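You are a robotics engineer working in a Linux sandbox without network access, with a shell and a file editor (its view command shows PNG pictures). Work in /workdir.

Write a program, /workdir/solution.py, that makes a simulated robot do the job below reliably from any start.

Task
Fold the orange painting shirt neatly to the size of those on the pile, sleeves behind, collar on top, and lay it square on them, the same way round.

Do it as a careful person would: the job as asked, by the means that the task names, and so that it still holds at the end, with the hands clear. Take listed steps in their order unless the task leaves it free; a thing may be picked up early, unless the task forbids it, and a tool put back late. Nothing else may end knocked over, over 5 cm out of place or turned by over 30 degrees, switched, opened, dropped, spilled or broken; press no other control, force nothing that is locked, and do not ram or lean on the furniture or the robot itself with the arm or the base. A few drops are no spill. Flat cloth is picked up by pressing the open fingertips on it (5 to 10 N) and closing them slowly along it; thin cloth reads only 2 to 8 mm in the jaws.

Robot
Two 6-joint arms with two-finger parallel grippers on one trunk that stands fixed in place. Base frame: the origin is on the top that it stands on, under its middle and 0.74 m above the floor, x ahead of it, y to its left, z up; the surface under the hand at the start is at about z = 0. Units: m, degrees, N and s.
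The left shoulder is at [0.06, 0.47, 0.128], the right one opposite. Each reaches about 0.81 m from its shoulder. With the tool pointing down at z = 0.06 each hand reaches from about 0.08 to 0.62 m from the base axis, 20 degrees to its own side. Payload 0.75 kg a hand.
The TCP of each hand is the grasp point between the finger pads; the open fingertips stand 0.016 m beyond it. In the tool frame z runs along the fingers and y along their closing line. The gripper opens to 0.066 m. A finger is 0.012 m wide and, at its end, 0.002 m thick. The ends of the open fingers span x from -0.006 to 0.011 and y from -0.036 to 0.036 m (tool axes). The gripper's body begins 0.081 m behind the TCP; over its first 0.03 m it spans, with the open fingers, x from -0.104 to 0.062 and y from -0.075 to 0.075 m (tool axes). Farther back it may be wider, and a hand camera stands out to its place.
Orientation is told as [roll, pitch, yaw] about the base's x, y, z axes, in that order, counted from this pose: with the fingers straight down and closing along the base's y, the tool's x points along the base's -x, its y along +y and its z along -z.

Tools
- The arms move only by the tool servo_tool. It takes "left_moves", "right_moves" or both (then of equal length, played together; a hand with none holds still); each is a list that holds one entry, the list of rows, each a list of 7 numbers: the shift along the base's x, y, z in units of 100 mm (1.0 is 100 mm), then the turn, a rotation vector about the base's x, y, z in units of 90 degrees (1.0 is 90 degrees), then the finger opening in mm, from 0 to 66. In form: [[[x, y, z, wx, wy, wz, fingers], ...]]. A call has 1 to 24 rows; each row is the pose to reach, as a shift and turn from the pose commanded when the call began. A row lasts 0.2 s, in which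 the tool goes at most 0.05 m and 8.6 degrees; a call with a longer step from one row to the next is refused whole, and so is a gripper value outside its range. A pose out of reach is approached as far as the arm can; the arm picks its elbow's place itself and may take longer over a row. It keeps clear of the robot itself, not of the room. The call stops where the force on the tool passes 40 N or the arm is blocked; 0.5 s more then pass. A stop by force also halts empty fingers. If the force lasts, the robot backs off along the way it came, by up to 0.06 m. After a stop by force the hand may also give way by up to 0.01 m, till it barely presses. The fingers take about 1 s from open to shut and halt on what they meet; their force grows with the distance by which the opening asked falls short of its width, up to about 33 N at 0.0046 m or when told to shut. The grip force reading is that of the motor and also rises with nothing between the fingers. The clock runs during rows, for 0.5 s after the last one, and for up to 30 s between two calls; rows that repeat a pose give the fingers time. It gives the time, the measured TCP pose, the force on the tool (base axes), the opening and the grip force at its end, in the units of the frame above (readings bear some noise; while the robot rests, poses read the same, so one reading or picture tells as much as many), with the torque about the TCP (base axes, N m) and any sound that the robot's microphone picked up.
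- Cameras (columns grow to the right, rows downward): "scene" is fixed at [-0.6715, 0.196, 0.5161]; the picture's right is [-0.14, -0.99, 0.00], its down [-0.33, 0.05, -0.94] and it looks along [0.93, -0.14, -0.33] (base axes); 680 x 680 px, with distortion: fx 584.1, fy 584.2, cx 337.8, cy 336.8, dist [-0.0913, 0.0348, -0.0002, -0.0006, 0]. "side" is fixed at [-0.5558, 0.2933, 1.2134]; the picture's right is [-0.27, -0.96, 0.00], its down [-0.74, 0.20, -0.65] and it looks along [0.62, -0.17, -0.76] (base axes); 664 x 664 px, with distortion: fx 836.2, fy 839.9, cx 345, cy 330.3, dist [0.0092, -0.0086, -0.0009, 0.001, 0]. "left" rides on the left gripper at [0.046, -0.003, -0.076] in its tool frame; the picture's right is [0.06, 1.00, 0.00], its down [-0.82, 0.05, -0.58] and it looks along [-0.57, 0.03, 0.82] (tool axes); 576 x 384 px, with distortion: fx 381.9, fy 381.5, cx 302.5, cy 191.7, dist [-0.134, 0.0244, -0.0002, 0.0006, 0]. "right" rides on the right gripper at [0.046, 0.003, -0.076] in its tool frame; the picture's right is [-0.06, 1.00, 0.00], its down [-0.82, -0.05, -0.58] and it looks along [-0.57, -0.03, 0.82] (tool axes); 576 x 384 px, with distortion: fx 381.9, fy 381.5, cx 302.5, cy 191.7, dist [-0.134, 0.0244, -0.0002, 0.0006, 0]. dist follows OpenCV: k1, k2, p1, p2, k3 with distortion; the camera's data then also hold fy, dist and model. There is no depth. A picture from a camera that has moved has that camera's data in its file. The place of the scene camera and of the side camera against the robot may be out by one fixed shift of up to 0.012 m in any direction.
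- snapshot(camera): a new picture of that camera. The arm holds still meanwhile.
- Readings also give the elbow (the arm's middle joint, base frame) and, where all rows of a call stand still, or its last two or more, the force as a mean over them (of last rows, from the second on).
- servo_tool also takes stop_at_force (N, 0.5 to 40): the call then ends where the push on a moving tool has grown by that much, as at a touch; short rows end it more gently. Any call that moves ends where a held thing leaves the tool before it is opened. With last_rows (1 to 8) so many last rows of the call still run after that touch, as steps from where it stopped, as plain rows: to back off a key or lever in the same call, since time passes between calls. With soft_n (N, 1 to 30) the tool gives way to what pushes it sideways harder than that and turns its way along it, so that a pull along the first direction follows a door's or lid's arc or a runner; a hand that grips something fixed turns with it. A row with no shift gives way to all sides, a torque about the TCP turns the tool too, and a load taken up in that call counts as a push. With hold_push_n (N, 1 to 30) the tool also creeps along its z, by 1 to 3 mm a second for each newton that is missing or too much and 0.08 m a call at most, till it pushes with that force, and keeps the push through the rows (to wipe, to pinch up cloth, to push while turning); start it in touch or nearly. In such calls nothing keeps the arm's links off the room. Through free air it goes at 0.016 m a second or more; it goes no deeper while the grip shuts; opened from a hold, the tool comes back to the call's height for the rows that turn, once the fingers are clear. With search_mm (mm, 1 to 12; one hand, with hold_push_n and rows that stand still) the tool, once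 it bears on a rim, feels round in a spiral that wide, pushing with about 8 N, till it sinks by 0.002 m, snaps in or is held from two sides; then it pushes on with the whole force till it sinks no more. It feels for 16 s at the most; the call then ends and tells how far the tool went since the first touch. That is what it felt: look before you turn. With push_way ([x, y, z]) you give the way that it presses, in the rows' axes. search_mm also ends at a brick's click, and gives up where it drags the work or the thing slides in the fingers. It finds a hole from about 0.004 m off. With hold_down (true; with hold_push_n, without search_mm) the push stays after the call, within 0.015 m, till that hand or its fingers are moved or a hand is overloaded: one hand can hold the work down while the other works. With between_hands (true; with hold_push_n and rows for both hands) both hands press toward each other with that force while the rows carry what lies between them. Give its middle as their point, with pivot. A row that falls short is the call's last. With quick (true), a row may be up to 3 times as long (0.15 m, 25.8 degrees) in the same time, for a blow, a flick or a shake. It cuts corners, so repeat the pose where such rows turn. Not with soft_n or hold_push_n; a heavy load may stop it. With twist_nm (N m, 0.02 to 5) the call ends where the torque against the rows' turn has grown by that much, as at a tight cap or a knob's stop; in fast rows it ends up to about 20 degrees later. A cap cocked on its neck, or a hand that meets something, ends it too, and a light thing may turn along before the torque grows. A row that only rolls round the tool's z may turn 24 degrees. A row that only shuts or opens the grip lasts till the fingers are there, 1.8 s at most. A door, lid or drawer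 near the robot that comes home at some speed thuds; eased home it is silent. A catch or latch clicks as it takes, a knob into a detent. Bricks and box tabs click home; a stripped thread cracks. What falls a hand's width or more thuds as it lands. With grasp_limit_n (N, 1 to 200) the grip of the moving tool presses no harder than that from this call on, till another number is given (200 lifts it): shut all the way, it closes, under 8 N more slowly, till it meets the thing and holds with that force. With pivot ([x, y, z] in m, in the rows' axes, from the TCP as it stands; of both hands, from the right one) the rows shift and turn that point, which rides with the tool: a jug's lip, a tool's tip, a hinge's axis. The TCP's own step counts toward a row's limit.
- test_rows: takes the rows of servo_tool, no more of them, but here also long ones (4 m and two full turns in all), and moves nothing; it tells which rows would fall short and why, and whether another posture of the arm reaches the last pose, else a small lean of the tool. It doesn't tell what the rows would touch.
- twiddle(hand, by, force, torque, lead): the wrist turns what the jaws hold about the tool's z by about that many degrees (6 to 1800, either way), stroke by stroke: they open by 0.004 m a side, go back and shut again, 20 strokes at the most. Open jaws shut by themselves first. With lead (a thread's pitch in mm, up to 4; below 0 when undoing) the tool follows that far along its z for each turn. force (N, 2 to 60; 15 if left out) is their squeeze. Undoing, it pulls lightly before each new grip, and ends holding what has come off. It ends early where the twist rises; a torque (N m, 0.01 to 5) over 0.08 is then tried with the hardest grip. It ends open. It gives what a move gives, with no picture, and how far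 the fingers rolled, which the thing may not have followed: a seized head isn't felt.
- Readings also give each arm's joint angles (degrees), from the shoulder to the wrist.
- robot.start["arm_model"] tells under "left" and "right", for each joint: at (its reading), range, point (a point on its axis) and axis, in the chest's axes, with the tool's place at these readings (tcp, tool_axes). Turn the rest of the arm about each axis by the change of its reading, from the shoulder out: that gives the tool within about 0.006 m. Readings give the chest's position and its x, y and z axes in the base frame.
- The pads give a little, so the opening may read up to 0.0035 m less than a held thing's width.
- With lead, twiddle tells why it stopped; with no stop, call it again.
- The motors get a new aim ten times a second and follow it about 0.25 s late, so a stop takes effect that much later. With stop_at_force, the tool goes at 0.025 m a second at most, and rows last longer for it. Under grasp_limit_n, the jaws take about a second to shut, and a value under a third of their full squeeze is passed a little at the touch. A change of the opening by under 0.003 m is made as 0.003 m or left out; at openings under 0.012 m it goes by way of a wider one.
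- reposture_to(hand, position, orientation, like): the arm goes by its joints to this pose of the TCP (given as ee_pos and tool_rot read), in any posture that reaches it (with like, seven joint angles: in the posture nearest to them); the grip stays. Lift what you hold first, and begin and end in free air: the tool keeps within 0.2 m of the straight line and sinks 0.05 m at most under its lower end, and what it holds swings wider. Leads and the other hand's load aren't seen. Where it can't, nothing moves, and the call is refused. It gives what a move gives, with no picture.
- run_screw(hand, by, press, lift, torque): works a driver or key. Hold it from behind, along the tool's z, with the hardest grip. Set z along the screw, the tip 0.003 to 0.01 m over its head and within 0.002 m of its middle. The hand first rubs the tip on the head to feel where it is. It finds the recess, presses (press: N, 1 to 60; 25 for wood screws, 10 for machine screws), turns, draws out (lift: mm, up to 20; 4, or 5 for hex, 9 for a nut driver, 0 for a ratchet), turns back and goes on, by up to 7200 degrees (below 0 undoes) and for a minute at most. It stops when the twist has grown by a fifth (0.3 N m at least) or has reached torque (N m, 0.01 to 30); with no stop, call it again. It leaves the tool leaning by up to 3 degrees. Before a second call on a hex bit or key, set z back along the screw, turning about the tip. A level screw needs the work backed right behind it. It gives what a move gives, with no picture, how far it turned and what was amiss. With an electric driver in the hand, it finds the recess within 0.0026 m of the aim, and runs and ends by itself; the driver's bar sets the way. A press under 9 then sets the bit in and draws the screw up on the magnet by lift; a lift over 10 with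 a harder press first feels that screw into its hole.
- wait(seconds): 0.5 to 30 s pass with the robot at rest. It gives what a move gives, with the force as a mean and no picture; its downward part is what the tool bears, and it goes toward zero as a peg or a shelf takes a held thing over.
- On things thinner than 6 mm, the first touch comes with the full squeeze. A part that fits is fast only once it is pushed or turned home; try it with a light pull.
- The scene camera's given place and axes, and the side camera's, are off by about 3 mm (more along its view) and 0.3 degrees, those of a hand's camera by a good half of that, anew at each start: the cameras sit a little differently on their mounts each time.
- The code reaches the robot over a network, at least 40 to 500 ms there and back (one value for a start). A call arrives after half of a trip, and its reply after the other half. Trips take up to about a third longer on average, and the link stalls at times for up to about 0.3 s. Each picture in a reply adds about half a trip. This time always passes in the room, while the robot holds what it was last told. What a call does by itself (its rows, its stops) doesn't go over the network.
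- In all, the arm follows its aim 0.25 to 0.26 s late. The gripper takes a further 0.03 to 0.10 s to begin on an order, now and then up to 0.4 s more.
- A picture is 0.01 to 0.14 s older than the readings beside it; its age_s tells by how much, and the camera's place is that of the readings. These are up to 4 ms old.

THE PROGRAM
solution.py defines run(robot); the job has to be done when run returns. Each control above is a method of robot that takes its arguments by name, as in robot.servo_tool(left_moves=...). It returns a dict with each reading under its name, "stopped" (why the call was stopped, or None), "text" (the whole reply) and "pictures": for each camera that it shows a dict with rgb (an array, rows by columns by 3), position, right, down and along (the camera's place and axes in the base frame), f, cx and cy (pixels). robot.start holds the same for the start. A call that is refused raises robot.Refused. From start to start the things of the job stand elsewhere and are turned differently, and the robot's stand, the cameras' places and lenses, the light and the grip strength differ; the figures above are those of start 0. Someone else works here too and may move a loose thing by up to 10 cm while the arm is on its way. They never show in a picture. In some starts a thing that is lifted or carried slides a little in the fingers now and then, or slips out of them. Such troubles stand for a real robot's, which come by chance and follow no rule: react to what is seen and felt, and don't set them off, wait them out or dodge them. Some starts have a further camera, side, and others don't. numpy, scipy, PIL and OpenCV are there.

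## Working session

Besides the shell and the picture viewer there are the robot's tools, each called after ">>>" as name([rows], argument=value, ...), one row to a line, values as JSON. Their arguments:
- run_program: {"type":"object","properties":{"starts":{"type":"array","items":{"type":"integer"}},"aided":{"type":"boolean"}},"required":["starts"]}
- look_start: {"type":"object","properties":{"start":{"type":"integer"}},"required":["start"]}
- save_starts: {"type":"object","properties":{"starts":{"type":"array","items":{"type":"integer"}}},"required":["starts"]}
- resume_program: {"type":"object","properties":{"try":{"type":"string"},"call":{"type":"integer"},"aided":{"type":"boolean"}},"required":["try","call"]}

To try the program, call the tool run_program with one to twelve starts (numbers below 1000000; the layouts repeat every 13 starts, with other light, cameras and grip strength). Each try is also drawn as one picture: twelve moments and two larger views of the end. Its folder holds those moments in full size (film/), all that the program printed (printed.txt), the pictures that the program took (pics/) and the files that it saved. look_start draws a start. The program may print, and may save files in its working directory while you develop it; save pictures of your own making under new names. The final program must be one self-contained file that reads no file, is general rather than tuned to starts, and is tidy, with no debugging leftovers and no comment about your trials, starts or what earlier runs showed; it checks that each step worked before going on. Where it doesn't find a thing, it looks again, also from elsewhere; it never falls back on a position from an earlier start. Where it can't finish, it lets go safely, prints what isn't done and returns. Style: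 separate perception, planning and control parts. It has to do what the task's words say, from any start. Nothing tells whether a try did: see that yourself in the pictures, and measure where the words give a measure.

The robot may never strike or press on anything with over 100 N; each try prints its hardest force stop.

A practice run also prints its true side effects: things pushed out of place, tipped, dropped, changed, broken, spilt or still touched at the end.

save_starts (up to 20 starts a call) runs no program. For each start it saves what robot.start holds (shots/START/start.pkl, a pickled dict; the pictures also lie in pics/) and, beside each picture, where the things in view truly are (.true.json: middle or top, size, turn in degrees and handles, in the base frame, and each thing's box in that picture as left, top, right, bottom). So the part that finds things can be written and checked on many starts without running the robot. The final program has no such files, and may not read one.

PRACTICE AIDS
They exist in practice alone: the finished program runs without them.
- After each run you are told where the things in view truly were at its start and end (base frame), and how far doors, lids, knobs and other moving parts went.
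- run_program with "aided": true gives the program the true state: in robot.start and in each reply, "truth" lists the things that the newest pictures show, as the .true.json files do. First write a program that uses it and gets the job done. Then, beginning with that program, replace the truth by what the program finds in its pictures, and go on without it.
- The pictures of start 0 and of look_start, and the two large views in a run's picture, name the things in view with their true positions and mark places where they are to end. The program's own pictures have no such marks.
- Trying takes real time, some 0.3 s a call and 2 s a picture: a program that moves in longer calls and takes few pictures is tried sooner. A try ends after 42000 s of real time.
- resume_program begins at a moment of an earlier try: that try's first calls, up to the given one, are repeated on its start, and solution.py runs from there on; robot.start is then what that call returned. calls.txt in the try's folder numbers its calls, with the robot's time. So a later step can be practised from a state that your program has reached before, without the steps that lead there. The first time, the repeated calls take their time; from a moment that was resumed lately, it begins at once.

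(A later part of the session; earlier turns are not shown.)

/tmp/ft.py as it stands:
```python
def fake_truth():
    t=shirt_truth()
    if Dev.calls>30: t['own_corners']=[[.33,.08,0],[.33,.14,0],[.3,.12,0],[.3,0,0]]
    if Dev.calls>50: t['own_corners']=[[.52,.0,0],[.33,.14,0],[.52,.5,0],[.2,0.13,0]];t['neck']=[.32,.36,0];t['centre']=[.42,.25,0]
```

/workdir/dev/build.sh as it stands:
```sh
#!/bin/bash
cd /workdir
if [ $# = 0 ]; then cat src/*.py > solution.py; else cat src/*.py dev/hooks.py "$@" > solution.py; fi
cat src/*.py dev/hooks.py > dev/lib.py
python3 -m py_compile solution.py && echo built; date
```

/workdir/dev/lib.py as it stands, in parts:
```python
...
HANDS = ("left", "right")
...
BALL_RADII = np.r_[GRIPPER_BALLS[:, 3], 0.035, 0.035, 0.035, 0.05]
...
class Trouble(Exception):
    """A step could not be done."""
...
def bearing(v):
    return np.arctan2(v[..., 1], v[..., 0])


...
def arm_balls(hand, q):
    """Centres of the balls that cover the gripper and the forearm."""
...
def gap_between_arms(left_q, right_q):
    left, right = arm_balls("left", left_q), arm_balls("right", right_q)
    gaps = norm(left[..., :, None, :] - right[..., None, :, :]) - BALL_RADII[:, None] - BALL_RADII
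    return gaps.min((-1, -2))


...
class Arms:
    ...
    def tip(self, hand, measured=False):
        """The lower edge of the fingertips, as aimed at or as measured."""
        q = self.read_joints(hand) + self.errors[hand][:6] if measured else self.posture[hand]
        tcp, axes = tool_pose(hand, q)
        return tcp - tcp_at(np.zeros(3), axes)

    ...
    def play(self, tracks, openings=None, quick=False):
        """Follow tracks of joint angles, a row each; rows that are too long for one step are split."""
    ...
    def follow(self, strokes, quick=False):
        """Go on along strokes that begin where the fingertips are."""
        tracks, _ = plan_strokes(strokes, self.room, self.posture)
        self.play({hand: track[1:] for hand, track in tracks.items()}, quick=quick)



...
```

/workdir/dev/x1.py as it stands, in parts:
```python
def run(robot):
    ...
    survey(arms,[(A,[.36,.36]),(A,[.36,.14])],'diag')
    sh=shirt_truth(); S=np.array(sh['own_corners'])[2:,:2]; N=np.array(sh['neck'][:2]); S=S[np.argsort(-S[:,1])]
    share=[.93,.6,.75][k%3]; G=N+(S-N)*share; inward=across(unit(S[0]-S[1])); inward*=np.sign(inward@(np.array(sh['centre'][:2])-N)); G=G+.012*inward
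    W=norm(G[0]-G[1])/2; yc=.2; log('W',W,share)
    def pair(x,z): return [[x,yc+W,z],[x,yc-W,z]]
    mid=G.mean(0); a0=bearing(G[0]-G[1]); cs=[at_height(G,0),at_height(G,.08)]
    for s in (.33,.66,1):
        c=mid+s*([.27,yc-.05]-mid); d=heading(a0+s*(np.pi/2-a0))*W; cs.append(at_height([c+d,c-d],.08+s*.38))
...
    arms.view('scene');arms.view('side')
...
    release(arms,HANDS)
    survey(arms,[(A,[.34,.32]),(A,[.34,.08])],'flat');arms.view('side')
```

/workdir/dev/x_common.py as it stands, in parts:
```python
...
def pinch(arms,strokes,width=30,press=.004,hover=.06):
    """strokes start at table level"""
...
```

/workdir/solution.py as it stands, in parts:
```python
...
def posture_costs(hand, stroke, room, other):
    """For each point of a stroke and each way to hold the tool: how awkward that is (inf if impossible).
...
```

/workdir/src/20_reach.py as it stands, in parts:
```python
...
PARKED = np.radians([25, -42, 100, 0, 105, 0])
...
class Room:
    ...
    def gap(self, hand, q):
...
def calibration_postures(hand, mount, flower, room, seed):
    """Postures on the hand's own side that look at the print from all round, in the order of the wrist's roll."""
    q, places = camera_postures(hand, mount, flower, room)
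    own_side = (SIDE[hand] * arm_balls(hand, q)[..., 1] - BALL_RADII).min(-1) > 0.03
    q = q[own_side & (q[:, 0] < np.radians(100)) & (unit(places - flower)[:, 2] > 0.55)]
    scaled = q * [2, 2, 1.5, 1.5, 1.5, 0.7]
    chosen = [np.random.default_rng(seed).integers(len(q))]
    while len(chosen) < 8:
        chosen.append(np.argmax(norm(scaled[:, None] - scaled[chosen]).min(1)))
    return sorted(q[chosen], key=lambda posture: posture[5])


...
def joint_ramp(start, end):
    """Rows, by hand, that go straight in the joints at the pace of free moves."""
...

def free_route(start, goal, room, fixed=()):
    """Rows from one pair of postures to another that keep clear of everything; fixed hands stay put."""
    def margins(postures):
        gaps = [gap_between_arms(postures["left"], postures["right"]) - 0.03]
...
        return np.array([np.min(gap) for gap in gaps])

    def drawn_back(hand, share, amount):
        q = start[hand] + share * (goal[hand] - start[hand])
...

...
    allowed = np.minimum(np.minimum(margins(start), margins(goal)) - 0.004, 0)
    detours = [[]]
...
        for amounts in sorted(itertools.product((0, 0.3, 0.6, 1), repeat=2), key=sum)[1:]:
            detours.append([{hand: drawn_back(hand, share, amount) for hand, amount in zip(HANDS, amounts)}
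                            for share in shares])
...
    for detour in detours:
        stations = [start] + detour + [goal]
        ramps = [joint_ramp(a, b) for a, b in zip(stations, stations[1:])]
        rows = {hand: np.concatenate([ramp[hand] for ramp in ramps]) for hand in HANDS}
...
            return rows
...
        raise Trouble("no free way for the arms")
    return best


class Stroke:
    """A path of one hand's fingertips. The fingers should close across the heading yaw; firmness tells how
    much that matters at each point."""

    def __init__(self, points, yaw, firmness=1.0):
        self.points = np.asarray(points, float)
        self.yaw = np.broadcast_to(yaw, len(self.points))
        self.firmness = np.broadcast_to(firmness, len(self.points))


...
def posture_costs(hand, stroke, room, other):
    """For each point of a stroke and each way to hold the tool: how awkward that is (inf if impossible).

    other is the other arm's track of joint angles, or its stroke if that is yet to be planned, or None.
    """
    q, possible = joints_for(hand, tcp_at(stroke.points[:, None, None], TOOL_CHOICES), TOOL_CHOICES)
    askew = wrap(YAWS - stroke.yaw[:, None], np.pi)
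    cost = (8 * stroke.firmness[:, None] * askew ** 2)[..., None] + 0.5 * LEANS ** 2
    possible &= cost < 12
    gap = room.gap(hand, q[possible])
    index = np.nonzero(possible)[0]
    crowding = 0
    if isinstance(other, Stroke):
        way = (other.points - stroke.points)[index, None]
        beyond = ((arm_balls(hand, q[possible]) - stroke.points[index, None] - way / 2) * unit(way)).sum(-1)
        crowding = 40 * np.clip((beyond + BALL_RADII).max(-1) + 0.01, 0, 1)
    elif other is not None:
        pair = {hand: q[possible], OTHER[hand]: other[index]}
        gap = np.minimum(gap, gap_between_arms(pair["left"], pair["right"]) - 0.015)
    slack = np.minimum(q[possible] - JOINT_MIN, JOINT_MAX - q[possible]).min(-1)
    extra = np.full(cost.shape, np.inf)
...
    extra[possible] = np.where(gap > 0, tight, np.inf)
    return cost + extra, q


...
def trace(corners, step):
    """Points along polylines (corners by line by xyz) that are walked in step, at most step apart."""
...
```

```bash
cd /workdir && python3 - <<'EOF'
s=open('src/20_reach.py').read()
a=s.index('def free_route'); b=s.index('class Stroke')
s=s[:a]+'''def free_route(start, goal, room, fixed=()):
    """Rows from one pair of postures to another that keep clear of everything; fixed hands stay put."""
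    def margins(postures):
        gaps = [gap_between_arms(postures["left"], postures["right"]) - 0.03]
        for hand, q in postures.items():
            gaps += [room.gap(hand, q) - 0.015, arm_balls(hand, q)[..., 2] - BALL_RADII - 0.09]
        return np.array([np.min(gap) for gap in gaps])

    def drawn_back(hand, share, amount):
        q = start[hand] + share * (goal[hand] - start[hand])
        swing = 0.5 * (np.minimum(q[0], PARKED[0]) - q[0])
        return q if hand in fixed else q + amount * np.r_[swing, (PARKED - q)[1:5], 0]

    start, goal = ({hand: postures[hand] for hand in HANDS} for postures in (start, goal))
    allowed = np.minimum(np.minimum(margins(start), margins(goal)) - 0.004, 0)
    detours = [[]]
    for shares in ((0.5,), (0.15, 0.85), (0, 1)):
        for amounts in sorted(itertools.product((0, 0.3, 0.6, 1), repeat=2), key=sum)[1:]:
            detours.append([{hand: drawn_back(hand, share, amount) for hand, amount in zip(HANDS, amounts)}
                            for share in shares])
    best, least = None, 0.012
    for detour in detours:
        stations = [start] + detour + [goal]
        ramps = [joint_ramp(a, b) for a, b in zip(stations, stations[1:])]
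        rows = {hand: np.concatenate([ramp[hand] for ramp in ramps]) for hand in HANDS}
        lack = (allowed - margins(rows)).max()
        if lack <= 0:
            return rows
        if lack < least:
            best, least = rows, lack
    if best is None:
        raise Trouble("no free way for the arms")
    return best


'''+s[b:]
s=s.replace("tight = crowding + 60 * np.clip(0.02 - gap, 0, 1) + 6 * np.clip(0.12 - slack, 0, 1)","tight = crowding + 60 * np.clip(0.02 - gap, 0, 1) + 6 * np.clip(0.12 - slack, 0, 1) + 0.02 * q[possible, 5] ** 2")
s=s.replace("    q = q[own_side & (unit","    q = q[own_side & (q[:, 0] < np.radians(100)) & (unit")
open('src/20_reach.py','w').write(s)
s=open('dev/x1.py').read()
s=s.replace('''    pts=trace(cs,.042); yw=bearing(pts[:,0]-pts[:,1]); f=np.r_[3,np.full(len(pts)-1,.15)]
    arms.play(pinch(arms,{A:Stroke(pts[:,0],yw,f),B:Stroke(pts[:,1],yw,f)},36))
''','''    n=len(trace(cs,.042))-1; pts=trace(cs+[pair(.15,.44),pair(.15,.38),pair(.47,.06),pair(.53,.012)],.042); yw=bearing(pts[:,0]-pts[:,1]); f=np.r_[3,np.full(len(pts)-1,.2)]
    tr=pinch(arms,{A:Stroke(pts[:,0],yw,f),B:Stroke(pts[:,1],yw,f)},36); arms.play({h:t[:n] for h,t in tr.items()})
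''').replace('''    pts=trace([[arms.tip(A),arms.tip(B)],pair(.15,.44),pair(.15,.38),pair(.47,.06),pair(.53,.012)],.042)
    arms.follow({A:Stroke(pts[:,0],np.pi/2,.3),B:Stroke(pts[:,1],np.pi/2,.3)})
''','''    arms.play({h:t[n:] for h,t in tr.items()})
''')
open('dev/x1.py','w').write(s)
EOF
dev/build.sh dev/x_common.py dev/x1.py; for k in 0 3 4 8 9 10 16 17 21 22 23 26; do timeout 100 python3 dev/fake.py $k /tmp/ft.py 2>&1 | grep -E "Trouble:|Error|in run"; done
```

```text
built
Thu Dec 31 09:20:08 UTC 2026
  File "/workdir/solution.py", line 829, in run
solution.Trouble: the left hand cannot follow the path
  File "/workdir/solution.py", line 829, in run
solution.Trouble: the left hand cannot follow the path
  File "/workdir/solution.py", line 829, in run
solution.Trouble: the left hand cannot follow the path
  File "/workdir/solution.py", line 829, in run
solution.Trouble: the left hand cannot follow the path
```

```bash
cd /workdir && sed -n 829p solution.py; cat >> /tmp/ft.py <<'EOF'
_ps=plan_stroke
def plan_stroke(hand,stroke,room,other=None,start_q=None):
    try: return _ps(hand,stroke,room,other,start_q)
    except Trouble:
        c,q=posture_costs(hand,stroke,room,other);print('Error',np.isfinite(c).sum((1,2)),stroke.points[[0,-1]].tolist(),None if start_q is None else np.degrees(start_q));raise
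EOF
for k in 0 3 4 9; do timeout 100 python3 dev/fake.py $k /tmp/ft.py 2>&1 | grep -E "Trouble:|Error|in run"; done; tail -3 /tmp/runs/fake_start0/log.txt
```

```text
    tr=pinch(arms,{A:Stroke(pts[:,0],yw,f),B:Stroke(pts[:,1],yw,f)},36); arms.play({h:t[:n] for h,t in tr.items()})
Error [ 217  632  787  939 1050 1102 1083 1062 1029  959  876  743  604  497  418  283   49   10    0    5   18  128  381  629  885 1021 1097 1148 1144 1074  972  827  677  474] [[0.5150763580694258, 0.48235017680482095, 0.0], [0.53, 0.42747009144061116, 0.012]] None
  File "/workdir/solution.py", line 829, in run
solution.Trouble: the left hand cannot follow the path
Error [ 217  632  787  939 1050 1102 1083 1062 1029  959  876  743  604  497  418  283   49   10    0    5   18  128  381  629  885 1021 1097 1148 1144 1074  972  827  677  474] [[0.5150763580694258, 0.48235017680482095, 0.0], [0.53, 0.42747009144061116, 0.012]] None
  File "/workdir/solution.py", line 829, in run
solution.Trouble: the left hand cannot follow the path
Error [ 217  632  787  939 1050 1102 1083 1062 1029  959  876  743  604  497  418  283   49   10    0    5   18  128  381  629  885 1021 1097 1148 1144 1074  972  827  677  474] [[0.5150763580694258, 0.48235017680482095, 0.0], [0.53, 0.42747009144061116, 0.012]] None
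  File "/workdir/solution.py", line 829, in run
solution.Trouble: the left hand cannot follow the path
#56 t=85.2 r=3 r n=4q tip [ 0.205 -0.404  0.342] err [-2.6 -1.9 -4.5] q [ 25 -42 100   0 105 -41] F [0.3, -0.8, -0.2] w 66.0 0.0  
#57 view left [[0.52, 0.0, 0], [0.33, 0.14, 0], [0.52, 0.5, 0], [0.2, 0.13, 0]] [0.32, 0.36, 0] 0.2 0.073
W 0.22747009144061114 0.93
```

```bash
cd /workdir && sed -i 's/def pair(x,z): return \[\[x,yc+W,z\]/def pair(x,z): return [[max(x,.2) if W>.19 else x,yc+W,z]/' dev/x1.py && dev/build.sh dev/x_common.py dev/x1.py;  for k in 0 3 ; do timeout 100 python3 dev/fake.py $k /tmp/ft.py 2>&1 | grep -E "Trouble:|Error|in run"; done
```

```text
built
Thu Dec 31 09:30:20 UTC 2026
```

>>> run_program(starts=[0,3,4,8,9,10,16,17], aided=true)

```text
start 0: the program ran to its end; ended at 123 s after 69 calls; force stops 0; side effects: none; picture: runs/006_start0/film.png
truly, at the start (base frame, m): orange painting shirt middle [0.197, 0.194, 0.028], its own corners (two of the hem, then the upper outer ends) [[0.133, 0.184, 0.002], [0.195, 0.116, 0.002], [0.234, 0.104, 0.001], [0.123, 0.25, 0.001]], the middle of its top edge [0.297, 0.217, 0.002], 20% lying open; folded orange shirt middle [0.241, -0.158, 0.031], turned -83.0 degrees; folded orange shirt middle [0.253, -0.148, 0.01], turned -86.0 degrees
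truly, at the end (base frame, m): orange painting shirt middle [0.406, 0.202, 0.008], its own corners (two of the hem, then the upper outer ends) [[0.226, 0.062, 0.007], [0.21, 0.355, 0.011], [0.529, 0.399, 0.027], [0.529, -0.006, 0.013]], the middle of its top edge [0.41, 0.214, 0.013], 68% lying open; folded orange shirt middle [0.241, -0.158, 0.031], turned -83.0 degrees; folded orange shirt middle [0.253, -0.148, 0.01], turned -86.0 degrees

start 3: the program crashed; ended at 108 s after 57 calls; force stops 0; side effects: none; picture: runs/006_start3/film.png
truly, at the start (base frame, m): orange painting shirt middle [0.189, 0.07, 0.028], its own corners (two of the hem, then the upper outer ends) [[0.124, 0.071, 0.002], [0.173, -0.006, 0.002], [0.21, -0.025, 0.001], [0.126, 0.138, 0.001]], the middle of its top edge [0.291, 0.074, 0.002], 20% lying open; folded orange shirt middle [0.29, -0.299, 0.031], turned -64.0 degrees; folded orange shirt middle [0.297, -0.294, 0.01], turned -66.0 degrees; green paint pot middle [0.273, -0.84, 0.024], turned 90.0 degrees
truly, at the end (base frame, m): orange painting shirt middle [0.336, 0.024, 0.016], its own corners (two of the hem, then the upper outer ends) [[0.546, -0.013, 0.005], [0.528, -0.003, 0.012], [0.271, -0.025, 0.005], [0.256, 0.031, 0.061]], the middle of its top edge [0.187, -0.023, 0.002], 31% lying open; folded orange shirt middle [0.29, -0.299, 0.031], turned -64.0 degrees; folded orange shirt middle [0.297, -0.294, 0.01], turned -66.0 degrees
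Traceback (most recent call last):
  File "solution.py", line 829, in run
    tr=pinch(arms,{A:Stroke(pts[:,0],yw,f),B:Stroke(pts[:,1],yw,f)},36); arms.play({h:t[:n] for h,t in tr.items()})
  File "solution.py", line 771, in pinch
    tracks,cost=plan_strokes(strokes,arms.room,still); log('cost',cost)
                ~~~~~~~~~~~~^^^^^^^^^^^^^^^^^^^^^^^^^
  File "solution.py", line 558, in plan_strokes
    tracks[hand], cost = plan_stroke(hand, strokes[hand], room, other, now.get(hand))
                         ~~~~~~~~~~~^^^^^^^^^^^^^^^^^^^^^^^^^^^^^^^^^^^^^^^^^^^^^^^^^
  File "solution.py", line 534, in plan_stroke
    raise Trouble(f"the {hand} hand cannot follow the path")
<run_path>.Trouble: the right hand cannot follow the path

start 4: the program ran to its end; ended at 116 s after 69 calls; force stops 0; side effects: none; picture: runs/006_start4/film.png
truly, at the start (base frame, m): orange painting shirt middle [0.222, 0.113, 0.028], its own corners (two of the hem, then the upper outer ends) [[0.169, 0.152, 0.002], [0.166, 0.06, 0.002], [0.186, 0.024, 0.001], [0.209, 0.206, 0.001]], the middle of its top edge [0.309, 0.06, 0.002], 20% lying open; folded orange shirt middle [0.28, -0.243, 0.031], turned -118.0 degrees; folded orange shirt middle [0.289, -0.24, 0.01], turned -120.0 degrees
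truly, at the end (base frame, m): orange painting shirt middle [0.412, 0.208, 0.006], its own corners (two of the hem, then the upper outer ends) [[0.211, 0.041, 0.007], [0.202, 0.347, 0.003], [0.486, 0.415, 0.001], [0.523, -0.026, 0.006]], the middle of its top edge [0.461, 0.211, 0.006], 78% lying open; folded orange shirt middle [0.28, -0.243, 0.031], turned -118.0 degrees; folded orange shirt middle [0.289, -0.24, 0.01], turned -120.0 degrees

start 8: the program crashed; ended at 53 s after 35 calls; force stops 0; side effects: painting shirt is still touched; picture: runs/006_start8/film.png
truly, at the start (base frame, m): orange painting shirt middle [0.234, 0.05, 0.028], its own corners (two of the hem, then the upper outer ends) [[0.173, 0.074, 0.002], [0.193, -0.016, 0.002], [0.22, -0.046, 0.001], [0.198, 0.136, 0.001]], the middle of its top edge [0.331, 0.02, 0.002], 21% lying open; folded orange shirt middle [0.283, -0.279, 0.031], turned -80.0 degrees; folded orange shirt middle [0.294, -0.267, 0.01], turned -82.0 degrees; green paint pot middle [0.273, -0.84, 0.024], turned 90.0 degrees
truly, at the end (base frame, m): orange painting shirt middle [0.295, 0.28, 0.175], its own corners (two of the hem, then the upper outer ends) [[0.291, 0.225, 0.002], [0.292, 0.285, 0.001], [0.318, 0.242, 0.176], [0.332, 0.261, 0.099]], the middle of its top edge [0.327, 0.247, 0.328], 9% lying open; folded orange shirt middle [0.283, -0.279, 0.031], turned -80.0 degrees; folded orange shirt middle [0.294, -0.267, 0.01], turned -82.0 degrees
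Traceback (most recent call last):
  File "solution.py", line 808, in run
    tr=pinch(arms,{B:Stroke(trace([at_height(G,0),at_height(G,.08)],.042),yaw)},40)
  File "solution.py", line 771, in pinch
    tracks,cost=plan_strokes(strokes,arms.room,still); log('cost',cost)
                ~~~~~~~~~~~~^^^^^^^^^^^^^^^^^^^^^^^^^
  File "solution.py", line 558, in plan_strokes
    tracks[hand], cost = plan_stroke(hand, strokes[hand], room, other, now.get(hand))
                         ~~~~~~~~~~~^^^^^^^^^^^^^^^^^^^^^^^^^^^^^^^^^^^^^^^^^^^^^^^^^
  File "solution.py", line 534, in plan_stroke
    raise Trouble(f"the {hand} hand cannot follow the path")
<run_path>.Trouble: the right hand cannot follow the path

start 9: the program ran to its end; ended at 114 s after 69 calls; force stops 0; side effects: none; picture: runs/006_start9/film.png
truly, at the start (base frame, m): orange painting shirt middle [0.199, 0.123, 0.028], its own corners (two of the hem, then the upper outer ends) [[0.135, 0.138, 0.002], [0.168, 0.052, 0.002], [0.199, 0.026, 0.001], [0.151, 0.203, 0.001]], the middle of its top edge [0.3, 0.106, 0.002], 21% lying open; folded orange shirt middle [0.279, -0.297, 0.031], turned -108.0 degrees; folded orange shirt middle [0.288, -0.296, 0.01], turned -110.0 degrees; green paint pot middle [0.273, -0.84, 0.024], turned 90.0 degrees
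truly, at the end (base frame, m): orange painting shirt middle [0.436, 0.208, 0.007], its own corners (two of the hem, then the upper outer ends) [[0.294, 0.354, 0.002], [0.218, 0.082, 0.01], [0.529, -0.036, 0.013], [0.536, 0.426, 0.014]], the middle of its top edge [0.429, 0.199, 0.008], 68% lying open; folded orange shirt middle [0.279, -0.297, 0.031], turned -108.0 degrees; folded orange shirt middle [0.288, -0.296, 0.01], turned -110.0 degrees

start 10: the program ran to its end; ended at 117 s after 69 calls; force stops 0; side effects: none; picture: runs/006_start10/film.png
truly, at the start (base frame, m): orange painting shirt middle [0.189, 0.184, 0.028], its own corners (two of the hem, then the upper outer ends) [[0.124, 0.181, 0.002], [0.179, 0.107, 0.002], [0.216, 0.091, 0.001], [0.121, 0.248, 0.001]], the middle of its top edge [0.291, 0.196, 0.002], 20% lying open; folded orange shirt middle [0.213, -0.253, 0.031], turned -62.0 degrees; folded orange shirt middle [0.22, -0.248, 0.01], turned -65.0 degrees; green paint pot middle [0.273, -0.74, 0.024], turned 90.0 degrees; blue paint pot middle [0.199, -0.74, 0.024], turned 90.0 degrees; pink paint pot middle [0.31, -0.81, 0.024], turned 90.0 degrees; red paint pot middle [0.236, -0.81, 0.024], turned 90.0 degrees; black paint pot middle [0.125, -0.74, 0.024], turned 90.0 degrees; yellow paint pot middle [0.162, -0.81, 0.024], turned 90.0 degrees
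truly, at the end (base frame, m): orange painting shirt middle [0.331, 0.322, 0.019], its own corners (two of the hem, then the upper outer ends) [[0.287, 0.345, 0.001], [0.27, 0.309, 0.001], [0.474, 0.371, 0.001], [0.18, 0.256, 0.017]], the middle of its top edge [0.405, 0.367, 0.046], 32% lying open; folded orange shirt middle [0.213, -0.253, 0.031], turned -62.0 degrees; folded orange shirt middle [0.22, -0.248, 0.01], turned -65.0 degrees

start 16: the program crashed; ended at 87 s after 53 calls; force stops 0; side effects: painting shirt is still touched; picture: runs/006_start16/film.png
truly, at the start (base frame, m): orange painting shirt middle [0.189, 0.07, 0.028], its own corners (two of the hem, then the upper outer ends) [[0.124, 0.071, 0.002], [0.173, -0.006, 0.002], [0.21, -0.025, 0.001], [0.126, 0.138, 0.001]], the middle of its top edge [0.291, 0.074, 0.002], 20% lying open; folded orange shirt middle [0.29, -0.299, 0.031], turned -64.0 degrees; folded orange shirt middle [0.297, -0.294, 0.01], turned -66.0 degrees; green paint pot middle [0.273, -0.84, 0.024], turned 90.0 degrees
truly, at the end (base frame, m): orange painting shirt middle [0.471, 0.332, 0.01], its own corners (two of the hem, then the upper outer ends) [[0.49, 0.078, 0.019], [0.382, 0.218, 0.002], [0.44, 0.495, 0.001], [0.325, 0.269, 0.01]], the middle of its top edge [0.455, 0.484, 0.007], 44% lying open; folded orange shirt middle [0.297, -0.294, 0.01], turned -66.0 degrees; folded orange shirt middle [0.29, -0.299, 0.031], turned -64.0 degrees
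Traceback (most recent call last):
  File "solution.py", line 819, in run
    release(arms,HANDS)
    ~~~~~~~^^^^^^^^^^^^
  File "solution.py", line 784, in release
    arms.play({h:np.array([at(h,z) for z in (0,.015,.04,rise)]) for h in hands},{h:width for h in hands})
    ~~~~~~~~~^^^^^^^^^^^^^^^^^^^^^^^^^^^^^^^^^^^^^^^^^^^^^^^^^^^^^^^^^^^^^^^^^^^^^^^^^^^^^^^^^^^^^^^^^^^^
  File "solution.py", line 662, in play
    self.send({hand: np.stack([np.interp(chunk, np.arange(count + 1), joint) for joint in track.T], -1)
    ~~~~~~~~~^^^^^^^^^^^^^^^^^^^^^^^^^^^^^^^^^^^^^^^^^^^^^^^^^^^^^^^^^^^^^^^^^^^^^^^^^^^^^^^^^^^^^^^^^^
  File "solution.py", line 731, in send
    try: _send(self,tracks,openings,quick)
         ~~~~~^^^^^^^^^^^^^^^^^^^^^^^^^^^^
  File "solution.py", line 683, in send
    raise Trouble(f"a move was cut short ({self.reply['stopped'] or 'it fell short'})")
<run_path>.Trouble: a move was cut short (it fell short)

start 17: the program crashed; ended at 53 s after 35 calls; force stops 0; side effects: painting shirt is still touched; picture: runs/006_start17/film.png
truly, at the start (base frame, m): orange painting shirt middle [0.222, 0.113, 0.028], its own corners (two of the hem, then the upper outer ends) [[0.169, 0.152, 0.002], [0.166, 0.06, 0.002], [0.186, 0.024, 0.001], [0.209, 0.206, 0.001]], the middle of its top edge [0.309, 0.06, 0.002], 20% lying open; folded orange shirt middle [0.28, -0.243, 0.031], turned -118.0 degrees; folded orange shirt middle [0.289, -0.24, 0.01], turned -120.0 degrees; green paint pot middle [0.273, -0.84, 0.024], turned 90.0 degrees
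truly, at the end (base frame, m): orange painting shirt middle [0.293, 0.284, 0.183], its own corners (two of the hem, then the upper outer ends) [[0.294, 0.251, 0.002], [0.275, 0.297, 0.002], [0.307, 0.251, 0.176], [0.348, 0.284, 0.111]], the middle of its top edge [0.329, 0.251, 0.32], 9% lying open; folded orange shirt middle [0.28, -0.243, 0.031], turned -118.0 degrees; folded orange shirt middle [0.289, -0.24, 0.01], turned -120.0 degrees
Traceback (most recent call last):
  File "solution.py", line 808, in run
    tr=pinch(arms,{B:Stroke(trace([at_height(G,0),at_height(G,.08)],.042),yaw)},40)
  File "solution.py", line 771, in pinch
    tracks,cost=plan_strokes(strokes,arms.room,still); log('cost',cost)
                ~~~~~~~~~~~~^^^^^^^^^^^^^^^^^^^^^^^^^
  File "solution.py", line 558, in plan_strokes
    tracks[hand], cost = plan_stroke(hand, strokes[hand], room, other, now.get(hand))
                         ~~~~~~~~~~~^^^^^^^^^^^^^^^^^^^^^^^^^^^^^^^^^^^^^^^^^^^^^^^^^
  File "solution.py", line 534, in plan_stroke
    raise Trouble(f"the {hand} hand cannot follow the path")
<run_path>.Trouble: the right hand cannot follow the path
```

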